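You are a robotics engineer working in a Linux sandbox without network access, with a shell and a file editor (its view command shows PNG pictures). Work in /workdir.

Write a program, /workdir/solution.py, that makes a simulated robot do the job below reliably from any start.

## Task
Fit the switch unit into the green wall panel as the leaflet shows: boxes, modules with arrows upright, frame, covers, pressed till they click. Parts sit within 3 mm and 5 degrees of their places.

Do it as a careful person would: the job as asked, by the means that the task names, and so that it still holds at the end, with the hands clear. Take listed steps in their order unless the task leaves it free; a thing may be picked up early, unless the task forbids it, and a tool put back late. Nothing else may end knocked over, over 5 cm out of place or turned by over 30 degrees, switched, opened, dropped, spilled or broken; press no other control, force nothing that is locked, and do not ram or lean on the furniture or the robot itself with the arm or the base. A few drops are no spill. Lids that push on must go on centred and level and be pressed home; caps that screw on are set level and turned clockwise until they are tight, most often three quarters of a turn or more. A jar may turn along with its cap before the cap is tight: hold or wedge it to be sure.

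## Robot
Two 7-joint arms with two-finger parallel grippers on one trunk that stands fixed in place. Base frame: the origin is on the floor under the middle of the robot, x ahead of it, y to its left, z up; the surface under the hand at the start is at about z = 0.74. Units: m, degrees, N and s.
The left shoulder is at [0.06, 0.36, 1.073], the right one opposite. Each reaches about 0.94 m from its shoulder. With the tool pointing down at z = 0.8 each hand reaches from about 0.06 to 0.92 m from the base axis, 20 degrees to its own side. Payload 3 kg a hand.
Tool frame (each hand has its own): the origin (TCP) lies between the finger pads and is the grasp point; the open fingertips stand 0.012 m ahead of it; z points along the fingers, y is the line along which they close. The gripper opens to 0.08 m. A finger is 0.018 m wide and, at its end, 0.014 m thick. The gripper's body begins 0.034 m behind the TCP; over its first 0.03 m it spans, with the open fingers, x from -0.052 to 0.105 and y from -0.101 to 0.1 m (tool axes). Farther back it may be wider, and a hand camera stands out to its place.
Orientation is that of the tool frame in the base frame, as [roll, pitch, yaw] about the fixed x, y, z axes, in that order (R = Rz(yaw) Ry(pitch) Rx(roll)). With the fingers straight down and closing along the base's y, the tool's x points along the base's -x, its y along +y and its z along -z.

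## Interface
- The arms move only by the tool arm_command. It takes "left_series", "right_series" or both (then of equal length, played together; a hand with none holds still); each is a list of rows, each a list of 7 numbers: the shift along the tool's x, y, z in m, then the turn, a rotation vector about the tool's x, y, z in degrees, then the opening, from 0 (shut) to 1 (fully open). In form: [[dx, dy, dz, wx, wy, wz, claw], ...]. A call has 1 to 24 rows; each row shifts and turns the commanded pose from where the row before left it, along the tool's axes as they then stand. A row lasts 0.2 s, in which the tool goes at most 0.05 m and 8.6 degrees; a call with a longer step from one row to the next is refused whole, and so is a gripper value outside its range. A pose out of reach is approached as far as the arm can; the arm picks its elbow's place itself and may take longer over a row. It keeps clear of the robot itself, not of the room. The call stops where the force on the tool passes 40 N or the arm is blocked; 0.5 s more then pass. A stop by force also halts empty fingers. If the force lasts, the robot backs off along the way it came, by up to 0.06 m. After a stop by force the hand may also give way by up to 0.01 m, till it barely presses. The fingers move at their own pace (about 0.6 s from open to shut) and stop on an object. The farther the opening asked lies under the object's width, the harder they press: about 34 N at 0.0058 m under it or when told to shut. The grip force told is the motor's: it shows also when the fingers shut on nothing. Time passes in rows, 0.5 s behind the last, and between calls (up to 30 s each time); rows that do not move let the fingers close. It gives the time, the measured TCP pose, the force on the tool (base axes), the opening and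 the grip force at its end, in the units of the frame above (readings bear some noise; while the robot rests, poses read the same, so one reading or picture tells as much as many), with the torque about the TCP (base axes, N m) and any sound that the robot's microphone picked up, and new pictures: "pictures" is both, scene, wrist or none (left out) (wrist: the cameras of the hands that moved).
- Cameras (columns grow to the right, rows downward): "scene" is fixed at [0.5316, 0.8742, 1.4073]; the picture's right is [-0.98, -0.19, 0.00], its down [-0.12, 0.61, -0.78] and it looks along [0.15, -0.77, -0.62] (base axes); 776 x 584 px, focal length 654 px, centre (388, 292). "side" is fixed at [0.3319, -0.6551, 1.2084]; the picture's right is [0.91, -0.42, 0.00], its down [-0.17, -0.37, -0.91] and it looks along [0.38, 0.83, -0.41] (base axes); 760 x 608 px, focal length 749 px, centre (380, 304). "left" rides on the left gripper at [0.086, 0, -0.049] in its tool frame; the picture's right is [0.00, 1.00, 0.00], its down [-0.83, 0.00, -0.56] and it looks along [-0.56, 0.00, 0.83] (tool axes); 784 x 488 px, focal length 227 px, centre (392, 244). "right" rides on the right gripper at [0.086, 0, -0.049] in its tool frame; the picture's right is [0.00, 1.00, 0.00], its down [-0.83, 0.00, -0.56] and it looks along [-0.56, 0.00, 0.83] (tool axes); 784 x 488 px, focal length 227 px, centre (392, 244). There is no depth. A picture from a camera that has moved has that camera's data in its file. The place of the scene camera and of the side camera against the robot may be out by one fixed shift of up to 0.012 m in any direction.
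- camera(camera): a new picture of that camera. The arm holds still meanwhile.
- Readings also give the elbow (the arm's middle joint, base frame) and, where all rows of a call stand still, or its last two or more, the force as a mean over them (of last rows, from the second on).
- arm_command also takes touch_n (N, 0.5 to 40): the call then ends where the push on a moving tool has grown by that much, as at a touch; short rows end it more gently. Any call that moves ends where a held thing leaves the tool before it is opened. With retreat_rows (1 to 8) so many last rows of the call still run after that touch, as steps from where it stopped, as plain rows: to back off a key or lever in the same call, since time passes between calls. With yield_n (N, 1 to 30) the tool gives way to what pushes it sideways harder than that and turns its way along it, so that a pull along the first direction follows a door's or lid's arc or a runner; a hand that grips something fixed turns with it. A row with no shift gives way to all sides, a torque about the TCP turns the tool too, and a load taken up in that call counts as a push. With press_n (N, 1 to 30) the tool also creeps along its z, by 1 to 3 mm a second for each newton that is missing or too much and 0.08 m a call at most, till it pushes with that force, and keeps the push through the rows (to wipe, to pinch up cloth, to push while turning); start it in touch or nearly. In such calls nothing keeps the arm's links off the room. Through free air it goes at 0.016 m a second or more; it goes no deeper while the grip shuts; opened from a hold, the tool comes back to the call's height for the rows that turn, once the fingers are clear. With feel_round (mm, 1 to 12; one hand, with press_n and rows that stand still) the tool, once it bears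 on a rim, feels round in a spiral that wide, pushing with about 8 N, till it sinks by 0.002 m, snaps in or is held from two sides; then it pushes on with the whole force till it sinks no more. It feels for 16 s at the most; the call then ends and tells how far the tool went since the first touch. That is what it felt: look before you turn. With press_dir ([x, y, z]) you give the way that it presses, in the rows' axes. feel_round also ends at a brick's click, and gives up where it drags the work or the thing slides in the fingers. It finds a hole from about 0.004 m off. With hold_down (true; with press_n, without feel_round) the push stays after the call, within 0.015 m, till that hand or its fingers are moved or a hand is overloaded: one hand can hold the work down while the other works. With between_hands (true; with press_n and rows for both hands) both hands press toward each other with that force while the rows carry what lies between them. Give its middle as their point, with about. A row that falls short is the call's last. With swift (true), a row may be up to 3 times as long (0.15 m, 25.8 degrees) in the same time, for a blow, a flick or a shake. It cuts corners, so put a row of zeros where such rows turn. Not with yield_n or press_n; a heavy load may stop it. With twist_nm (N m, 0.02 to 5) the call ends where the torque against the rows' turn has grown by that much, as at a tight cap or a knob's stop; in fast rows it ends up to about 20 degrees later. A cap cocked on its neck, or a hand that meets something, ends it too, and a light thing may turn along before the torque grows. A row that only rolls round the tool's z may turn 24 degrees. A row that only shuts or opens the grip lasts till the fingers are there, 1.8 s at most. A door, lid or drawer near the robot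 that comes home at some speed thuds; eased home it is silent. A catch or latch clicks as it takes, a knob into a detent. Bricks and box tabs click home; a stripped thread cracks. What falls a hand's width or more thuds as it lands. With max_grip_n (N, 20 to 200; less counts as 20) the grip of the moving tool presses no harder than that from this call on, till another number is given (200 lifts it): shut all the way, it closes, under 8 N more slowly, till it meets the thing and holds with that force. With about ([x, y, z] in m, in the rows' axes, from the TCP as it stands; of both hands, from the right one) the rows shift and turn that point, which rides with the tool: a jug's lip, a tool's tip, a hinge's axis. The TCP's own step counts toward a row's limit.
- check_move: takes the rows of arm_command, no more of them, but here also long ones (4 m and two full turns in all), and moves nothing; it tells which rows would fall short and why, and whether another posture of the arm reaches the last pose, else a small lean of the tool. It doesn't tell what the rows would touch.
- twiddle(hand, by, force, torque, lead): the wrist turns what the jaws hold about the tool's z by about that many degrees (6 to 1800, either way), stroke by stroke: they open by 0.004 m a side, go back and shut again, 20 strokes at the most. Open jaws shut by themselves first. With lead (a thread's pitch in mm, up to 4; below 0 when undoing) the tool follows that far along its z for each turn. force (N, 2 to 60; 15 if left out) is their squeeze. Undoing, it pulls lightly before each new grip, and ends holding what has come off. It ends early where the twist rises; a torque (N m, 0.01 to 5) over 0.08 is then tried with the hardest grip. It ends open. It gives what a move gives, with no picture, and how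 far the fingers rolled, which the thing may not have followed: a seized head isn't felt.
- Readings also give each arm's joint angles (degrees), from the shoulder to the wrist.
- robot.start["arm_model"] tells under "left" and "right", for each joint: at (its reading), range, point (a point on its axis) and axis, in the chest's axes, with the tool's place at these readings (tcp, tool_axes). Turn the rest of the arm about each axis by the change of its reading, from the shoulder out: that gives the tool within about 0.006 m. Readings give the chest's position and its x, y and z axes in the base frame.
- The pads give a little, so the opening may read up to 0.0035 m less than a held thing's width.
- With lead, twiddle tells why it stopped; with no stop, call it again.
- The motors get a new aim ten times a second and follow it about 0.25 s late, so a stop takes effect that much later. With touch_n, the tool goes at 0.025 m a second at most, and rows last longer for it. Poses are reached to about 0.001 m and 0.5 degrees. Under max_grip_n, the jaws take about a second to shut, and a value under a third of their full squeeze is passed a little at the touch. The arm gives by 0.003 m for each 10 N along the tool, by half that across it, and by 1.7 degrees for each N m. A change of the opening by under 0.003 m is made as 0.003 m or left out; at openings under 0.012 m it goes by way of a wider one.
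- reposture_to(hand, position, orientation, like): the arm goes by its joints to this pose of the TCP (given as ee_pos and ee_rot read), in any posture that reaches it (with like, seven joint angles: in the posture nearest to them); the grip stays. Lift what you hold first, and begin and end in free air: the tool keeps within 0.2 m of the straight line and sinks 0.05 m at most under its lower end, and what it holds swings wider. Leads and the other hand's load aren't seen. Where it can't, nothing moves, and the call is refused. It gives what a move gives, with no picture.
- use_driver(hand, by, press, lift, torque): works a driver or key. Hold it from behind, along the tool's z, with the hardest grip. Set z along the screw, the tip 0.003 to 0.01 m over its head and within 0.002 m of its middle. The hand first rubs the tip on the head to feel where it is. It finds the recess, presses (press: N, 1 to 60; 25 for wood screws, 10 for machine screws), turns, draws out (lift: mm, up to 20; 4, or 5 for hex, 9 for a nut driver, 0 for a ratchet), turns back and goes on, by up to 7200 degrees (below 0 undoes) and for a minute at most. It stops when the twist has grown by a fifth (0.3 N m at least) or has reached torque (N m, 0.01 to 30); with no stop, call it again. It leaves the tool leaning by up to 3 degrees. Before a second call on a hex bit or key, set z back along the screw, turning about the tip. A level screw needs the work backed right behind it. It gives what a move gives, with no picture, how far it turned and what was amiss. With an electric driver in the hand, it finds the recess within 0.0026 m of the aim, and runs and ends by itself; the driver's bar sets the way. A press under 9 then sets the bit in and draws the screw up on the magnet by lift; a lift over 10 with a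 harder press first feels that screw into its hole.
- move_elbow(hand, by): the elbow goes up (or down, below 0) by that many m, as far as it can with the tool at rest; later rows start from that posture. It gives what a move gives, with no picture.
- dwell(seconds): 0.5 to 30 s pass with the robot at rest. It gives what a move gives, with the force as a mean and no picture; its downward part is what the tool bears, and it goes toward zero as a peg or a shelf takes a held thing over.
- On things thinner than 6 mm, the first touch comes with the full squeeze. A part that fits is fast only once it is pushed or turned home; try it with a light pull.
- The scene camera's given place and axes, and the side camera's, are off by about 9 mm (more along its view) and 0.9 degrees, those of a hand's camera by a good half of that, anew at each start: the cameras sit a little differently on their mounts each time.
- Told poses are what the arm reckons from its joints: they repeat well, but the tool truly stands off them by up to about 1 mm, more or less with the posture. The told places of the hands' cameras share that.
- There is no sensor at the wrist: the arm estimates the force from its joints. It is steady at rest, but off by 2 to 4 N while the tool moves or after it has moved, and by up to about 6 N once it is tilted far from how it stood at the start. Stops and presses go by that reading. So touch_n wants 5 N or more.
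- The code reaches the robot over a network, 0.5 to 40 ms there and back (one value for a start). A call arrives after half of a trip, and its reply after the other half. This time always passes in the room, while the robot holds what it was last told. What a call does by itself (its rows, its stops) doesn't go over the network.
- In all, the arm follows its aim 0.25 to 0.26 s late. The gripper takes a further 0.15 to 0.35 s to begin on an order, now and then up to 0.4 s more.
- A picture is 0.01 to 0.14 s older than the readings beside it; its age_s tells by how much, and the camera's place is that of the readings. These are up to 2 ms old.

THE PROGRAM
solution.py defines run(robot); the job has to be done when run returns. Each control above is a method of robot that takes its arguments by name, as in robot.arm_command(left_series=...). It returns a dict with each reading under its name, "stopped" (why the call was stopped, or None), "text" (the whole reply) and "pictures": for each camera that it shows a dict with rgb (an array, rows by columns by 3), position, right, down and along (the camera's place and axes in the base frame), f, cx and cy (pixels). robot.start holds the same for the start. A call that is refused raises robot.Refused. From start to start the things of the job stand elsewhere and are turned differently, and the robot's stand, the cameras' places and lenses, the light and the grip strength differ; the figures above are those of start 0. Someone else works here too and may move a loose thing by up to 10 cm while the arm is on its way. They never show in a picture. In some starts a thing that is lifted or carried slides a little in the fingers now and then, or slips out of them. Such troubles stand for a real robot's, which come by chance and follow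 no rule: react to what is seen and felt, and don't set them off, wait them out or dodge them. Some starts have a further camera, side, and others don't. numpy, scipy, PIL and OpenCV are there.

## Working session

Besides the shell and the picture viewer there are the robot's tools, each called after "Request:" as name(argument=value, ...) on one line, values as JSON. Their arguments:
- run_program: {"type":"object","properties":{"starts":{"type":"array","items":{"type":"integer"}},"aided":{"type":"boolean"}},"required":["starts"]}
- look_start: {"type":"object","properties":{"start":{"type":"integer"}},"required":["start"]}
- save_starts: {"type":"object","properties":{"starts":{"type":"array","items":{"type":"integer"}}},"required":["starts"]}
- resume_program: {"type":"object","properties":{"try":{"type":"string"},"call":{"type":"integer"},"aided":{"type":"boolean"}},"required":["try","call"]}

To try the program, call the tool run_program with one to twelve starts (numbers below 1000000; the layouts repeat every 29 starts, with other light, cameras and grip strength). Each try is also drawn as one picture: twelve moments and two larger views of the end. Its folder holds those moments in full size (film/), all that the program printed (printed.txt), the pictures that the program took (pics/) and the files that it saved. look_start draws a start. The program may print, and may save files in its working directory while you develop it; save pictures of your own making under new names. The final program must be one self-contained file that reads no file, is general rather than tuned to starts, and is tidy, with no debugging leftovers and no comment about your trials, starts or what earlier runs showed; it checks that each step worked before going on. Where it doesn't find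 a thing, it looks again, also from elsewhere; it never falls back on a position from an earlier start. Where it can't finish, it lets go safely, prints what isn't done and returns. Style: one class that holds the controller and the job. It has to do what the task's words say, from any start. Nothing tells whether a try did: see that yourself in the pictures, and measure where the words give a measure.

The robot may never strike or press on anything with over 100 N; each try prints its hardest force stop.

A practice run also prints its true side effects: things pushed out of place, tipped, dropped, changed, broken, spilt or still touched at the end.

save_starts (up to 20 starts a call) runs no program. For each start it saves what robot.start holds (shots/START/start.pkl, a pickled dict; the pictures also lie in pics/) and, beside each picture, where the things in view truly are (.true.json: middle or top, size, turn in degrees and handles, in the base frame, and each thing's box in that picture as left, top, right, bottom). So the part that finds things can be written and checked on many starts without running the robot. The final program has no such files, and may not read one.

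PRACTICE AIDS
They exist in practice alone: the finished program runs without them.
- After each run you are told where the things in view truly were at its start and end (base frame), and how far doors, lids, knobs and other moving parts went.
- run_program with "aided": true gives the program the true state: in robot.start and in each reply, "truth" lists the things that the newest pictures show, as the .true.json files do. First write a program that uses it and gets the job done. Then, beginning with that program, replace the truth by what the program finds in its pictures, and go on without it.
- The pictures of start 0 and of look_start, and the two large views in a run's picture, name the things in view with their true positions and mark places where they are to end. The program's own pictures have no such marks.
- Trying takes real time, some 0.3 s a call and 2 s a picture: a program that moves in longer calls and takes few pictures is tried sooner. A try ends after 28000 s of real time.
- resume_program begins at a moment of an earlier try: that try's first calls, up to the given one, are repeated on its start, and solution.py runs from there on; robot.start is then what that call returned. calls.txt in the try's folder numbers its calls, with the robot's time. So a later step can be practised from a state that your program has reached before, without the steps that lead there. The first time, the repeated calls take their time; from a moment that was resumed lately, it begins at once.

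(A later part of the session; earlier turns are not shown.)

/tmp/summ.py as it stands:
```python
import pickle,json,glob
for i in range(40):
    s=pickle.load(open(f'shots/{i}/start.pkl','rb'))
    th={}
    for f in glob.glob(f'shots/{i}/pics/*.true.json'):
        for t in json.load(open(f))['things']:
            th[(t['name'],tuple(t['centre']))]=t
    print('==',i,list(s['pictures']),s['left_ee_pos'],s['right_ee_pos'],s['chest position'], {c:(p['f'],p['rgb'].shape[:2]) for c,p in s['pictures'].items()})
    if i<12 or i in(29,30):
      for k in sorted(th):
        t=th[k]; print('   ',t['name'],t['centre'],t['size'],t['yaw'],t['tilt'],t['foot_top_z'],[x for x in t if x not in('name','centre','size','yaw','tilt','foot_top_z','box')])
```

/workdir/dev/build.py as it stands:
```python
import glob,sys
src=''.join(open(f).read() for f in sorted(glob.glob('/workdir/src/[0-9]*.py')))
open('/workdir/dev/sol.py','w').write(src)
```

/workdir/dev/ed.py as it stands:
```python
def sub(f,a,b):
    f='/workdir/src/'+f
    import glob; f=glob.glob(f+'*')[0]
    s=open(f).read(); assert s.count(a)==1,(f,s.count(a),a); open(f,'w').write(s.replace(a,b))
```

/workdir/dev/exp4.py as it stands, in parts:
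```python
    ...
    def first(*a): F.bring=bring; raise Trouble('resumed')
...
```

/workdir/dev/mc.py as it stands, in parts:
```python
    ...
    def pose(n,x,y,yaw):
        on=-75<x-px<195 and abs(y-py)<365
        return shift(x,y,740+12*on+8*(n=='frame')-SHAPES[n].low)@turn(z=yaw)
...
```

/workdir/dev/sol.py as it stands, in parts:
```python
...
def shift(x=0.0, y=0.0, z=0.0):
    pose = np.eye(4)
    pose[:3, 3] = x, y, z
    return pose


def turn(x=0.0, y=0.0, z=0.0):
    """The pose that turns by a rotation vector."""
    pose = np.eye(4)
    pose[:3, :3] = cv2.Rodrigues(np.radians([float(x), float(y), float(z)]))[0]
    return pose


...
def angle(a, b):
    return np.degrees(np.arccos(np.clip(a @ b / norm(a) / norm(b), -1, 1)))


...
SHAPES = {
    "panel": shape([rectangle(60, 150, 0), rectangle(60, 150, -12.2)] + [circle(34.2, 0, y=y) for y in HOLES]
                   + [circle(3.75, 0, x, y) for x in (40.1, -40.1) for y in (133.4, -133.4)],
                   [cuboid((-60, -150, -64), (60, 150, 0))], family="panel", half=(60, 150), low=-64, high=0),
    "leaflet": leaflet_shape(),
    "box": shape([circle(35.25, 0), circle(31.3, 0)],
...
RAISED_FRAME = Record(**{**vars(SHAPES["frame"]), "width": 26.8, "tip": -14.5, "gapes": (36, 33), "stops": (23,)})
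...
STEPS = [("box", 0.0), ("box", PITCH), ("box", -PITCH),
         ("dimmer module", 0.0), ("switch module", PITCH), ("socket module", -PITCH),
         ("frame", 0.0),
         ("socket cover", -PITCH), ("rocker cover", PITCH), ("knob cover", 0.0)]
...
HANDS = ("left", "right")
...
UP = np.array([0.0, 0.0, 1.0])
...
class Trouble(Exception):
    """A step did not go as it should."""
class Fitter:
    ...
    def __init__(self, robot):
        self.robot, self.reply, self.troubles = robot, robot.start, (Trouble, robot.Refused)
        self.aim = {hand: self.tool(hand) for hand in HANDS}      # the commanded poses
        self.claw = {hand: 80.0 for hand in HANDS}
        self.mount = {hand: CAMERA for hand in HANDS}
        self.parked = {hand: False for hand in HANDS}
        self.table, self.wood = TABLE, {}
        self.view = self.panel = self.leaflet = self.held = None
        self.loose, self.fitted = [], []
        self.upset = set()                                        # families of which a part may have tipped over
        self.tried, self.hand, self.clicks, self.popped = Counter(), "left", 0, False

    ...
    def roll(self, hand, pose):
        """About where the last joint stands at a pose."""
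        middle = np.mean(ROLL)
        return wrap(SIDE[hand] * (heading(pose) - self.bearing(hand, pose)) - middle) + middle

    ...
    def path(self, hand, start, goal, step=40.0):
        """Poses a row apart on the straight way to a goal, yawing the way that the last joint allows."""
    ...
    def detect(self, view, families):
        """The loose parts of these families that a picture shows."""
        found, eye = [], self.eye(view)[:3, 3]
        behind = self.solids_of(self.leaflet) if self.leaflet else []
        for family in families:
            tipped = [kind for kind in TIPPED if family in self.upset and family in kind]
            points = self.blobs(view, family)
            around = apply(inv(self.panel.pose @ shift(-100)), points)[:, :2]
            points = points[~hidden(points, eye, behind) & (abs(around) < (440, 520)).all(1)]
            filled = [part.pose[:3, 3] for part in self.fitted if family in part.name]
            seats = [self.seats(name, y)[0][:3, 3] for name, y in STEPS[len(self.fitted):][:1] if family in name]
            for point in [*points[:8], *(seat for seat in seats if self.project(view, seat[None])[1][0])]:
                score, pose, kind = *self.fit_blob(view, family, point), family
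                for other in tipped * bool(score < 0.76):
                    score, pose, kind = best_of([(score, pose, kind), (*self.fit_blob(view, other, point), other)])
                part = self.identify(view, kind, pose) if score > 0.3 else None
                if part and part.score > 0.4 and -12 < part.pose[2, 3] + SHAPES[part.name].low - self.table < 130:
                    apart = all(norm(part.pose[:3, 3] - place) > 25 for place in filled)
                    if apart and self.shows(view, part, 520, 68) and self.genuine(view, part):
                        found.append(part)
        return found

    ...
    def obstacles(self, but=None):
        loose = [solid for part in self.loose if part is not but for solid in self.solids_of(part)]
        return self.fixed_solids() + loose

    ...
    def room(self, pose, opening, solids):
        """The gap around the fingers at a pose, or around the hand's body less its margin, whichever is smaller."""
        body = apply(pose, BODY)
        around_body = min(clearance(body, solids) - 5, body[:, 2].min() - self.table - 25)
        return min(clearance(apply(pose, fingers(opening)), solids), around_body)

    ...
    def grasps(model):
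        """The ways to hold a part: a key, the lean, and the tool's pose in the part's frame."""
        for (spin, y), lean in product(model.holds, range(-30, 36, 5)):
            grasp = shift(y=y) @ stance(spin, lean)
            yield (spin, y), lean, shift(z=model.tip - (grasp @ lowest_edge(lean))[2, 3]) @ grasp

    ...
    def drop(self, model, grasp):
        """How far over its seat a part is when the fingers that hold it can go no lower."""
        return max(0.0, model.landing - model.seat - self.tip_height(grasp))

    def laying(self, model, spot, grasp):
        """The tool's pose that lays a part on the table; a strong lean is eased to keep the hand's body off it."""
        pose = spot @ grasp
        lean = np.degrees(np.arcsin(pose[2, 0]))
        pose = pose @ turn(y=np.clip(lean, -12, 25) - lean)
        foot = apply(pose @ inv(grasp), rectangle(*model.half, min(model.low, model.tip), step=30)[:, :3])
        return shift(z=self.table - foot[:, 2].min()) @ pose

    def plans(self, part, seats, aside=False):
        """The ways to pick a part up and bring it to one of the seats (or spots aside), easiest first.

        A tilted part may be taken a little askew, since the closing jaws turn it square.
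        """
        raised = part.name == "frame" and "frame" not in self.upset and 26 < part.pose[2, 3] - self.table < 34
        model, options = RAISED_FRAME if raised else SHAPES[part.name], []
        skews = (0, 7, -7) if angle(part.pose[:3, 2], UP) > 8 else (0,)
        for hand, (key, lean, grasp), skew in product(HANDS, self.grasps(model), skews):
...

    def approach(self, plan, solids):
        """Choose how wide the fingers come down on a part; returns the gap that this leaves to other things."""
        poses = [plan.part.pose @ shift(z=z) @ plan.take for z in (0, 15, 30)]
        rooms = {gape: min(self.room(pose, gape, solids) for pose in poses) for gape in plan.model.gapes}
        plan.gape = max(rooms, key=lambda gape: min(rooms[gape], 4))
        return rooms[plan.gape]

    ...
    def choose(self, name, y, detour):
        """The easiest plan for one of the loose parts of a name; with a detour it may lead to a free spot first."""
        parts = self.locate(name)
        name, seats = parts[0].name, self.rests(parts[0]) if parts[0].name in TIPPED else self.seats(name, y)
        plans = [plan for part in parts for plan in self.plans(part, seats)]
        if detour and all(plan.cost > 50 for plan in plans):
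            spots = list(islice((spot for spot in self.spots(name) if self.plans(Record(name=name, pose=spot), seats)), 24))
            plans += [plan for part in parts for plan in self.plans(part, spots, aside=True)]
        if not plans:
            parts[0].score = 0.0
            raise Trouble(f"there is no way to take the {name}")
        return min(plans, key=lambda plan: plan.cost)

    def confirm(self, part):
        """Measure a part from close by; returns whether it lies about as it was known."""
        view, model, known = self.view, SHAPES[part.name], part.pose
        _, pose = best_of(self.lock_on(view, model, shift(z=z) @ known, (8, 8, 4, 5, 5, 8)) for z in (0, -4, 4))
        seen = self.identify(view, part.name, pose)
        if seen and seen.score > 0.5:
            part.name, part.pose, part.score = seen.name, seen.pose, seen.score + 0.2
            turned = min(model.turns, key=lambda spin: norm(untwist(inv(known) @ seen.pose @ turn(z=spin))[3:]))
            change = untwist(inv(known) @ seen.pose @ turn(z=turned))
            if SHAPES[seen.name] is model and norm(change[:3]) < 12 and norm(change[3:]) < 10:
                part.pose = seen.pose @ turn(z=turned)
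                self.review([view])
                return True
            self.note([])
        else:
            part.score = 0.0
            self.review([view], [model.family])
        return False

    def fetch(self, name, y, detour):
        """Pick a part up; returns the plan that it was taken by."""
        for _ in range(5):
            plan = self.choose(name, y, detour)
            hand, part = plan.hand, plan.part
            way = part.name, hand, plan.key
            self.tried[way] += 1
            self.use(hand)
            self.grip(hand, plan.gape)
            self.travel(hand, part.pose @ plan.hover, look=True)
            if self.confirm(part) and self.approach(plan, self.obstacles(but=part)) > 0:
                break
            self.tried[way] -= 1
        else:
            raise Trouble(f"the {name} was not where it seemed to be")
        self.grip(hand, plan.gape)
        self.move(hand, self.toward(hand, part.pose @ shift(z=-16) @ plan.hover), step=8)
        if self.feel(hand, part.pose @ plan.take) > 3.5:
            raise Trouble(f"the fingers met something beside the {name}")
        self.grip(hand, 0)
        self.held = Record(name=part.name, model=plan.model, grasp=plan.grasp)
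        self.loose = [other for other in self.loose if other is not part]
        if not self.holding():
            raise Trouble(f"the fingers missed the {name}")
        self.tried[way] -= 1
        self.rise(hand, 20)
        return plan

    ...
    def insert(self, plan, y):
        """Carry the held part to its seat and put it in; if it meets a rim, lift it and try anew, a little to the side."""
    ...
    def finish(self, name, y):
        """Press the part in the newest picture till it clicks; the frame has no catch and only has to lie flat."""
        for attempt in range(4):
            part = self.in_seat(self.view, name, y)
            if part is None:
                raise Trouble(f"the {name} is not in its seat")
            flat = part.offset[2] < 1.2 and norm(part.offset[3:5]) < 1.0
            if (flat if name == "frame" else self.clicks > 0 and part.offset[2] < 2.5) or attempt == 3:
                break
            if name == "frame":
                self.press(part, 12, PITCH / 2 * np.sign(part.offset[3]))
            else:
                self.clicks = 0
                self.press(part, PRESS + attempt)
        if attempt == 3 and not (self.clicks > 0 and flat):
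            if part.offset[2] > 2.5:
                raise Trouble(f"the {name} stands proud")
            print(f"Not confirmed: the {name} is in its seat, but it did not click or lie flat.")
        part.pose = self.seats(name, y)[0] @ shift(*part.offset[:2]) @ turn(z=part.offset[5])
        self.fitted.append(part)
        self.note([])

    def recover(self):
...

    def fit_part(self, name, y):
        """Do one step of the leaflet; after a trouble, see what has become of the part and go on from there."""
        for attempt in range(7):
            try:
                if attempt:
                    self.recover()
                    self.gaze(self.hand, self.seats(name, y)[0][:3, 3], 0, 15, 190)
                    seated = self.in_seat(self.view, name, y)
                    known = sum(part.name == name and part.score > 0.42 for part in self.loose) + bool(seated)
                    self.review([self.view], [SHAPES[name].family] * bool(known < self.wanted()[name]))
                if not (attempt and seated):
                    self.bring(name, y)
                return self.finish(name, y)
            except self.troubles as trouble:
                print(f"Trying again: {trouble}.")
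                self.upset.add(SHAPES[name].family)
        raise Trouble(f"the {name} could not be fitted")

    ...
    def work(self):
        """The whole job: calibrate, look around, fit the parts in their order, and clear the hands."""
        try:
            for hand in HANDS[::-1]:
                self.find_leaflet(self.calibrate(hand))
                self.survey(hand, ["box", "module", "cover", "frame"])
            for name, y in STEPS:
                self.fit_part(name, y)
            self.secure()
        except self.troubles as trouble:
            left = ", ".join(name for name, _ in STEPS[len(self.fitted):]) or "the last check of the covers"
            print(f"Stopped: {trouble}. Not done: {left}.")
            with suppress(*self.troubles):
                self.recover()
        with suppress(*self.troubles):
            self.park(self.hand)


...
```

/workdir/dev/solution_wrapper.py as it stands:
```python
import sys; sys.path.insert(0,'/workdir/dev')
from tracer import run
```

```bash
cd /workdir && python3 - <<'E'
import sys; sys.path.insert(0,'dev')
from ed import sub
s=open('src/5_plan.py').read()
a=s.index('    def plans(self'); b=s.index('    def approach(self')
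s=s[:a]+'''    def options(self, part, seats, aside, skew):
        """The ways within the arms' reach to pick a part up and bring it to one of the seats (or spots aside)."""
        raised = part.name == "frame" and "frame" not in self.upset and 26 < part.pose[2, 3] - self.table < 34
        model = RAISED_FRAME if raised else SHAPES[part.name]
        for hand, (key, lean, grasp) in product(HANDS, self.grasps(model)):
            take = shift(z=0.2 * abs(skew)) @ grasp @ turn(x=skew)
            hover = shift(z=model.high - model.tip + 22) @ take
            pick = part.pose @ take
            slack = min(self.slack(hand, pose) for pose in (pick, part.pose @ hover, shift(z=70) @ pick))
            for number, seat in enumerate(seats if slack > 2 else []):
                place = self.laying(model, seat, grasp) if aside else seat @ shift(z=self.drop(model, grasp) + 2) @ grasp
                spare = min(slack, self.slack(hand, place), self.slack(hand, shift(z=40) @ place))
                cost = abs(lean) + 4 * abs(skew) + 0.3 * angle(-pick[:3, 2], UP) + 0.6 * max(0, 25 - spare)
                cost += 0.02 * abs(self.roll(hand, pick) - self.roll(hand, place)) + 2 * self.parked[hand]
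                cost += 14 * self.tried[part.name, hand, key] + (30 if aside else 5 * max(0, abs(lean) - model.lean))
                if spare > 2 and angle(-place[:3, 2], UP) < 44:
                    yield Record(cost=cost, part=part, model=model, hand=hand, key=key, grasp=grasp, take=take,
                                 hover=hover, seat=number, place=place, spot=seat if aside else None)

    def plans(self, part, seats, aside=False):
        """The options that leave the hand room, easiest first.

        Where room is short a part is taken a little askew, since the closing jaws turn it square.
        """
        solids, plans = self.obstacles(but=part), []
        for skew in (0, 7, -7):
            if plans and plans[0].cost < 4 * abs(skew):
                break
            for plan in sorted(self.options(part, seats, aside, skew), key=lambda option: option.cost):
                if plans and plan.cost > plans[0].cost:
                    break
                gap = self.approach(plan, solids)
                if gap > 0.5 and self.room(plan.place, plan.model.gapes[1], solids) > 0.5:
                    plan.cost += 2.5 * max(0, 9 - gap)
                    plans = sorted(plans + [plan], key=lambda option: option.cost)
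        return plans

'''+s[b:]
open('src/5_plan.py','w').write(s)
sub('6','''            parts[0].score = 0.0
            raise Trouble(f"there is no way to take the {name}")
''','''            parts[0].score = 0.0
            self.postpone()
            raise Trouble(f"there is no way to take the {name}")
''')
sub('6','''    def confirm(self, part):
''','''    def postpone(self):
        """Let the next part wait for the others in its step of the leaflet, which may be what hems it in."""
        families = [SHAPES[name].family for name, _ in self.todo]
        self.todo.insert(families.count(families[0]) - 1, self.todo.pop(0))

    def confirm(self, part):
''')
sub('6','''                break
            self.tried[way] -= 1
        else:''','''                break
            self.tried[way] -= bool(part.score)
        else:''')
sub('3','for name, y in STEPS[len(self.fitted):][:1] if','for name, y in self.todo[:1] if')
sub('2','self.loose, self.fitted = [], []','self.loose, self.fitted, self.todo = [], [], list(STEPS)')
sub('7','''    def fit_part(self, name, y):
        """Do one step of the leaflet; after a trouble, see what has become of the part and go on from there."""
        for attempt in range(7):
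            try:''','''    def fit_next(self):
        """Fit the next part; after a trouble, see what has become of it and go on from there."""
        for attempt in range(8):
            name, y = self.todo[0]
            try:''')
sub('7','''        self.fitted.append(part)
''','''        self.fitted.append(part)
        self.todo.remove((name, y))
''')
sub('7','''            for name, y in STEPS:
                self.fit_part(name, y)
''','''            while self.todo:
                self.fit_next()
''')
sub('7','for name, _ in STEPS[len(self.fitted):])','for name, _ in self.todo)')
E
python3 dev/build.py; grep -n "fit_part" dev/*.py | grep -v "final_v1\|sol.py"; cat dev/exp4.py; cat dev/exp1.py | head -70
```

```text
dev/exp4.py:14:            for name,y in STEPS[len(F.fitted):]: F.fit_part(name,y)
"""dev only: carries on the job from a logged picture"""
import contextlib, traceback
from sol import *
from exp1 import resume
from wrap import Spy
from tracer import instrument
def run(robot,src,call,trouble=True):
    spy=Spy(robot); F=resume(spy,src,call); spy.fitter=F; instrument(F,spy); out=open('trace.txt','w',buffering=1)
    F.keep_view(F.hand,robot.start['pictures'][F.hand]); bring=F.bring
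    def first(*a): F.bring=bring; raise Trouble('resumed')
    if trouble: F.bring=first
    with contextlib.redirect_stdout(out):
        try:
            for name,y in STEPS[len(F.fitted):]: F.fit_part(name,y)
            F.secure(); F.park(F.hand)
        except Exception: traceback.print_exc(file=out)
    spy.save()
import pickle, numpy as np
from sol import *
np.set_printoptions(precision=1,suppress=True,linewidth=200)
def resume(robot,run,call):
    L=pickle.load(open(f'/workdir/runs/{run}/log.pkl','rb')); e=[e for e in L if e['call']==call][0]
    st=dict(robot.start); 
    F=Fitter(robot)
    for k,v in pickle.loads(e['state']).items(): setattr(F,k,v)
    if F.held: F.held.model=SHAPES[F.held.name]
    F.hand=e['hand']; F.parked[OTHER[F.hand]]=True; F.table=F.panel.pose[2,3]-STAND
    F.claw[F.hand]=0 if F.held else F.opening(F.hand)
    return F
def run(robot,src='015_start6',call=267,y=0.0,number=1):
    F=resume(robot,src,call); hand=F.hand; part=F.held; model=SHAPES[part.name]; F.look(hand)
    out=open('exp.txt','w',buffering=1); rng=np.random.default_rng(1)
    def base(): 
        s=F.seats(part.name,y)[number]; m=F.panel.pose@shift(0,y,model.seat)
        s[:3,3]=(s[:3,3]+m[:3,3])/2; return s
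    for trial in range(30):
        method=('plain','dither','round')[trial%3]; r=(0,0,0,.7,.7,.7,1.3,1.3,1.3,2)[trial//3]
        if trial%3==0: a=rng.uniform(0,6.28)
        off=shift(r*np.cos(a),r*np.sin(a))
        F.track_held(F.view); F.track_panel(F.view,F.solids_of(part))
        F.move(hand,F.toward(hand,base()@shift(z=10)@part.grasp),step=4,look=True)
        F.track_held(F.view); F.track_panel(F.view,F.solids_of(part))
        F.settle(hand,off@base()@shift(z=9)@part.grasp); t0=F.reply['time']
        goal=off@base()@shift(z=F.drop(model,part.grasp)+.7)@part.grasp; note=''
        if method=='dither':
            g=F.toward(hand,goal); h=F.aim[hand][2,3]-g[2,3]
            poses=[shift(0.9*np.cos(t*.9),0.9*np.sin(t*.9),h-1.5-(h-1.5)*t/20)@g for t in range(21)]+[g]
            F.send(hand,poses,touch_n=7); miss=F.tool(hand)[2,3]-goal[2,3]
        else:
            miss=F.feel(hand,goal)
            if method=='round' and miss>2.5:
                note='first %.1f '%miss; d=(F.tool(hand)[:3,:3].T@-UP).tolist()
                F.send(hand,[F.aim[hand]]*2,press_n=8,feel_round=3,press_dir=d); F.aim[hand]=F.tool(hand)
                miss=F.tool(hand)[2,3]-goal[2,3]; note+=repr(F.reply['text'][:200])+str(F.reply['stopped'])
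        print(method,r,'miss %.1f'%miss,(F.tool(hand)-goal)[:2,3],'F',F.force(hand),'t %.1f'%(F.reply['time']-t0),'grasp',inv(part.grasp)[:3,3],'panel',F.panel.pose[:2,3],'frame',(inv(F.panel.pose)@F.frame().pose)[:2,3],F.clicks,note,file=out)
        F.rise(hand,12,look=True)
```

```bash
cd /workdir && sed -i 's/for name,y in STEPS\[len(F.fitted):\]: F.fit_part(name,y)/F.todo=list(STEPS[len(F.fitted):])\n            while F.todo: F.fit_next()/' dev/exp4.py && python3 - <<'E'
s=open('dev/tracer.py').read()
s=s.replace("""    out=open('trace.txt'""","""    import os
    n=int(os.getcwd().split('start')[-1])
    if 5000<=n<5100: F.todo=[STEPS[i] for i in ((1,2,0,4,5,3,6,8,9,7),(2,0,1,5,3,4,6,9,7,8))[n%2]]
    out=open('trace.txt'""")
open('dev/tracer.py','w').write(s)
E
cp dev/solution_wrapper.py solution.py; cd dev; OMP_NUM_THREADS=1 timeout 300 python3 mc.py '[54,110,141,5,34]'
```

```text
54 [650 150] l  0  l  0  l  0  r 26  l  3  r  3  l  0  l 45  l 65  r  0  
110 [550  50] l  0  l  0  l  0  r  1  r  2  l  2  l  0  l 51  l  3  r  0  
141 [650 150] l  0  l  0  l  0  r 21  l  0  l  2  l  0  l 57  l 20  r  0  
5 [550 -50] l  0  l  0  l  0  r  1  r  3  r 47  r 16  l  2  l  2  r  0  
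34 [550 -50] l  0  l  0  l  0  r  3  r  1  r 47  r 16  l  0  l  2  r  2  
```

Request:
run_program(starts=[4007,4022,5010,5011,5012,5013], aided=true)

```text
start 4007: the program ran to its end; ended at 451 s after 253 calls; force stops 0; side effects: none; picture: runs/042_start4007/film.png
truly, at the start (base frame, m): grey triple frame middle [0.7, -0.05, 0.764], turned -90.0 degrees; orange cavity box middle [0.525, 0.167, 0.775], turned -90.0 degrees; orange cavity box middle [0.615, 0.271, 0.775], turned -179.0 degrees; orange cavity box middle [0.63, 0.167, 0.775], turned -90.0 degrees; black switch module middle [0.529, -0.393, 0.772], turned -60.0 degrees; rocker cover middle [0.705, 0.269, 0.761], turned -110.0 degrees; blue dimmer module middle [0.702, -0.231, 0.772], turned -149.0 degrees; knob cover middle [0.684, -0.403, 0.764], turned -50.0 degrees; red socket module middle [0.427, -0.145, 0.76], turned 140.0 degrees; socket cover middle [0.767, 0.168, 0.757], turned 1.0 degrees; green wall panel middle [0.55, -0.05, 0.784], turned -90.0 degrees; switch kit board middle [0.61, -0.05, 0.75], turned -90.0 degrees
truly, at the end (base frame, m): grey triple frame middle [0.551, -0.05, 0.824], turned -90.0 degrees; orange cavity box middle [0.551, -0.121, 0.794], turned -114.0 degrees; orange cavity box middle [0.55, -0.05, 0.794], turned 145.0 degrees; orange cavity box middle [0.55, 0.021, 0.794], turned -119.0 degrees; black switch module middle [0.55, 0.021, 0.811], turned -90.0 degrees; rocker cover middle [0.55, 0.021, 0.83], turned -90.0 degrees; blue dimmer module middle [0.55, -0.05, 0.811], turned -89.0 degrees; knob cover middle [0.55, -0.05, 0.834], turned -1.0 degrees; red socket module middle [0.551, -0.121, 0.811], turned -90.0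 degrees; socket cover middle [0.551, -0.121, 0.831], turned -91.0 degrees

start 4022: the program ran to its end; ended at 456 s after 259 calls; force stops 0; side effects: none; picture: runs/042_start4022/film.png
truly, at the start (base frame, m): grey triple frame middle [0.75, 0.1, 0.764], turned -90.0 degrees; orange cavity box middle [0.575, 0.317, 0.775], turned -90.0 degrees; orange cavity box middle [0.692, 0.419, 0.775], turned -172.0 degrees; orange cavity box middle [0.68, 0.317, 0.775], turned -90.0 degrees; black switch module middle [0.555, -0.249, 0.772], turned -58.0 degrees; rocker cover middle [0.809, 0.398, 0.758], turned 3.0 degrees; blue dimmer module middle [0.724, -0.081, 0.772], turned 148.0 degrees; knob cover middle [0.764, -0.225, 0.764], turned 16.0 degrees; red socket module middle [0.496, -0.132, 0.766], turned 7.0 degrees; socket cover middle [0.786, 0.281, 0.761], turned 118.0 degrees; green wall panel middle [0.6, 0.1, 0.784], turned -90.0 degrees; switch kit board middle [0.66, 0.1, 0.75], turned -90.0 degrees
truly, at the end (base frame, m): grey triple frame middle [0.601, 0.1, 0.824], turned -90.0 degrees; orange cavity box middle [0.601, 0.17, 0.794], turned -95.0 degrees; orange cavity box middle [0.601, 0.099, 0.794], turned 160.0 degrees; orange cavity box middle [0.601, 0.028, 0.794], turned -122.0 degrees; black switch module middle [0.601, 0.17, 0.811], turned -89.0 degrees; rocker cover middle [0.601, 0.17, 0.83], turned -90.0 degrees; blue dimmer module middle [0.601, 0.099, 0.811], turned -90.0 degrees; knob cover middle [0.601, 0.099, 0.834], turned 90.0 degrees; red socket module middle [0.601, 0.028, 0.811], turned -90.0 degrees; socket cover middle [0.601, 0.028, 0.831], turned 90.0 degrees

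start 5010: the program ran to its end; ended at 477 s after 276 calls; force stops 0; side effects: none; picture: runs/042_start5010/film.png
truly, at the start (base frame, m): grey triple frame middle [0.8, 0.05, 0.764], turned -90.0 degrees; orange cavity box middle [0.602, 0.258, 0.775], turned 81.0 degrees; orange cavity box middle [0.638, 0.356, 0.775], turned -106.0 degrees; orange cavity box middle [0.73, 0.267, 0.775], turned -90.0 degrees; black switch module middle [0.529, -0.093, 0.76], turned 90.0 degrees; rocker cover middle [0.774, 0.367, 0.761], turned 52.0 degrees; blue dimmer module middle [0.814, -0.128, 0.772], turned -144.0 degrees; knob cover middle [0.709, -0.273, 0.764], turned 77.0 degrees; red socket module middle [0.625, -0.167, 0.772], turned -90.0 degrees; socket cover middle [0.831, 0.263, 0.761], turned 143.0 degrees; green wall panel middle [0.65, 0.05, 0.784], turned -90.0 degrees; switch kit board middle [0.71, 0.05, 0.75], turned -90.0 degrees
truly, at the end (base frame, m): grey triple frame middle [0.651, 0.049, 0.824], turned -90.0 degrees; orange cavity box middle [0.651, 0.049, 0.794], turned 77.0 degrees; orange cavity box middle [0.651, 0.12, 0.794], turned -135.0 degrees; orange cavity box middle [0.651, -0.022, 0.794], turned -125.0 degrees; black switch module middle [0.651, 0.12, 0.811], turned -90.0 degrees; rocker cover middle [0.651, 0.12, 0.83], turned -91.0 degrees; blue dimmer module middle [0.651, 0.049, 0.811], turned -91.0 degrees; knob cover middle [0.651, 0.049, 0.834], turned 90.0 degrees; red socket module middle [0.651, -0.022, 0.811], turned -90.0 degrees; socket cover middle [0.651, -0.022, 0.831], turned 90.0 degrees

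start 5011: the program ran to its end; ended at 475 s after 271 calls; force stops 0; side effects: none; picture: runs/042_start5011/film.png
truly, at the start (base frame, m): grey triple frame middle [0.7, 0.05, 0.764], turned -90.0 degrees; orange cavity box middle [0.525, 0.267, 0.775], turned -90.0 degrees; orange cavity box middle [0.525, 0.37, 0.775], turned -90.0 degrees; orange cavity box middle [0.63, 0.267, 0.775], turned -90.0 degrees; black switch module middle [0.439, -0.291, 0.76], turned 112.0 degrees; rocker cover middle [0.74, 0.322, 0.761], turned -16.0 degrees; blue dimmer module middle [0.736, -0.17, 0.772], turned -65.0 degrees; knob cover middle [0.687, -0.278, 0.764], turned -131.0 degrees; red socket module middle [0.428, -0.116, 0.76], turned 164.0 degrees; socket cover middle [0.715, 0.22, 0.761], turned -90.0 degrees; green wall panel middle [0.55, 0.05, 0.784], turned -90.0 degrees; switch kit board middle [0.61, 0.05, 0.75], turned -90.0 degrees; switch unit leaflet middle [0.921, 0.05, 0.873], turned -92.0 degrees
truly, at the end (base frame, m): grey triple frame middle [0.551, 0.05, 0.824], turned -90.0 degrees; orange cavity box middle [0.55, 0.121, 0.794], turned -95.0 degrees; orange cavity box middle [0.55, 0.05, 0.794], turned -120.0 degrees; orange cavity box middle [0.55, -0.021, 0.794], turned -125.0 degrees; black switch module middle [0.55, 0.121, 0.811], turned -90.0 degrees; rocker cover middle [0.55, 0.121, 0.83], turned -90.0 degrees; blue dimmer module middle [0.55, 0.05, 0.811], turned -90.0 degrees; knob cover middle [0.55, 0.05, 0.834], turned -89.0 degrees; red socket module middle [0.55, -0.021, 0.811], turned -90.0 degrees; socket cover middle [0.55, -0.021, 0.831], turned -90.0 degrees

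start 5012: the program ran to its end; ended at 495 s after 295 calls; force stops 0; side effects: none; picture: runs/042_start5012/film.png
truly, at the start (base frame, m): grey triple frame middle [0.7, 0.1, 0.764], turned -90.0 degrees; orange cavity box middle [0.525, 0.317, 0.775], turned -90.0 degrees; orange cavity box middle [0.525, 0.42, 0.775], turned -90.0 degrees; orange cavity box middle [0.659, 0.301, 0.775], turned 0.0 degrees; black switch module middle [0.431, -0.23, 0.76], turned -139.0 degrees; rocker cover middle [0.745, 0.415, 0.761], turned 89.0 degrees; blue dimmer module middle [0.694, -0.072, 0.772], turned 17.0 degrees; knob cover middle [0.663, -0.22, 0.764], turned 145.0 degrees; red socket module middle [0.525, -0.117, 0.772], turned -90.0 degrees; socket cover middle [0.761, 0.27, 0.759], turned 105.0 degrees; green wall panel middle [0.55, 0.1, 0.784], turned -90.0 degrees; switch kit board middle [0.61, 0.1, 0.75], turned -90.0 degrees
truly, at the end (base frame, m): grey triple frame middle [0.551, 0.099, 0.824], turned -90.0 degrees; orange cavity box middle [0.551, 0.028, 0.794], turned -120.0 degrees; orange cavity box middle [0.551, 0.17, 0.794], turned -125.0 degrees; orange cavity box middle [0.551, 0.099, 0.794], turned -25.0 degrees; black switch module middle [0.551, 0.17, 0.811], turned -90.0 degrees; rocker cover middle [0.551, 0.17, 0.83], turned -91.0 degrees; blue dimmer module middle [0.551, 0.099, 0.811], turned -90.0 degrees; knob cover middle [0.551, 0.099, 0.834], turned 179.0 degrees; red socket module middle [0.551, 0.028, 0.811], turned -90.0 degrees; socket cover middle [0.551, 0.028, 0.831], turned 90.0 degrees
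truly, parts that move: white mailer tuck flap turns from 90 (shut) to 0 (open) degrees: -0 at the start, -0 to -0 on the way, -0 at the end

start 5013: the program ran to its end; ended at 492 s after 283 calls; force stops 0; side effects: none; picture: runs/042_start5013/film.png
truly, at the start (base frame, m): grey triple frame middle [0.8, 0.15, 0.764], turned -90.0 degrees; orange cavity box middle [0.625, 0.367, 0.775], turned -90.0 degrees; orange cavity box middle [0.741, 0.467, 0.775], turned -4.0 degrees; orange cavity box middle [0.73, 0.367, 0.775], turned -90.0 degrees; black switch module middle [0.62, -0.185, 0.772], turned -157.0 degrees; rocker cover middle [0.866, 0.448, 0.757], turned 100.0 degrees; blue dimmer module middle [0.825, -0.086, 0.772], turned 86.0 degrees; knob cover middle [0.716, -0.212, 0.764], turned 60.0 degrees; red socket module middle [0.541, -0.045, 0.76], turned 177.0 degrees; socket cover middle [0.831, 0.321, 0.761], turned 127.0 degrees; green wall panel middle [0.65, 0.15, 0.784], turned -90.0 degrees; switch kit board middle [0.71, 0.15, 0.75], turned -90.0 degrees
truly, at the end (base frame, m): grey triple frame middle [0.65, 0.151, 0.824], turned -90.0 degrees; orange cavity box middle [0.65, 0.15, 0.794], turned -116.0 degrees; orange cavity box middle [0.649, 0.079, 0.794], turned -39.0 degrees; orange cavity box middle [0.65, 0.221, 0.794], turned -92.0 degrees; black switch module middle [0.65, 0.221, 0.811], turned -90.0 degrees; rocker cover middle [0.65, 0.221, 0.83], turned -90.0 degrees; blue dimmer module middle [0.65, 0.15, 0.811], turned -90.0 degrees; knob cover middle [0.65, 0.15, 0.834], turned 89.0 degrees; red socket module middle [0.649, 0.079, 0.811], turned -90.0 degrees; socket cover middle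 [0.649, 0.079, 0.831], turned 90.0 degrees
```

```bash
cd /workdir && cp dev/sol.py solution.py && python3 dev/summ.py '042_*'; grep -h -E "PLAN" runs/042_start4007/trace.txt; grep -c survey runs/042_*/trace.txt
```

```text
== 042_start4007
== 042_start4022
== 042_start5010
== 042_start5011
== 042_start5012
== 042_start5013
[21 98s] PLAN box 0.0 left (210, 0) lean 0 cost 0 gape 80 
[40 154s] PLAN box 71.0 left (270, 0) lean 0 cost 0 gape 80 
[62 185s] PLAN box -71.0 left (270, 0) lean 0 cost 0 gape 80 
[86 216s] PLAN dimmer module 0.0 right (0, 0) lean 0 cost 3 gape 62 
[109 249s] PLAN switch module 71.0 right (0, 0) lean 0 cost 1 gape 62 
[129 277s] PLAN socket module -71.0 right (180, 0) lean 5 cost 48 gape 62 
[152 308s] PLAN frame 0.0 right (180, -35.5) lean 0 cost 0 gape 36 
[167 326s] PLAN socket cover -71.0 left (270, 0) lean 10 cost 15 gape 70 
[197 373s] PLAN rocker cover 71.0 left (270, 0) lean 0 cost 1 gape 70 
[222 407s] PLAN knob cover 0.0 right (0, 0) lean 0 cost 2 gape 70 
runs/042_start4007/trace.txt:2
runs/042_start4022/trace.txt:2
runs/042_start5010/trace.txt:2
runs/042_start5011/trace.txt:2
runs/042_start5012/trace.txt:2
runs/042_start5013/trace.txt:2
```

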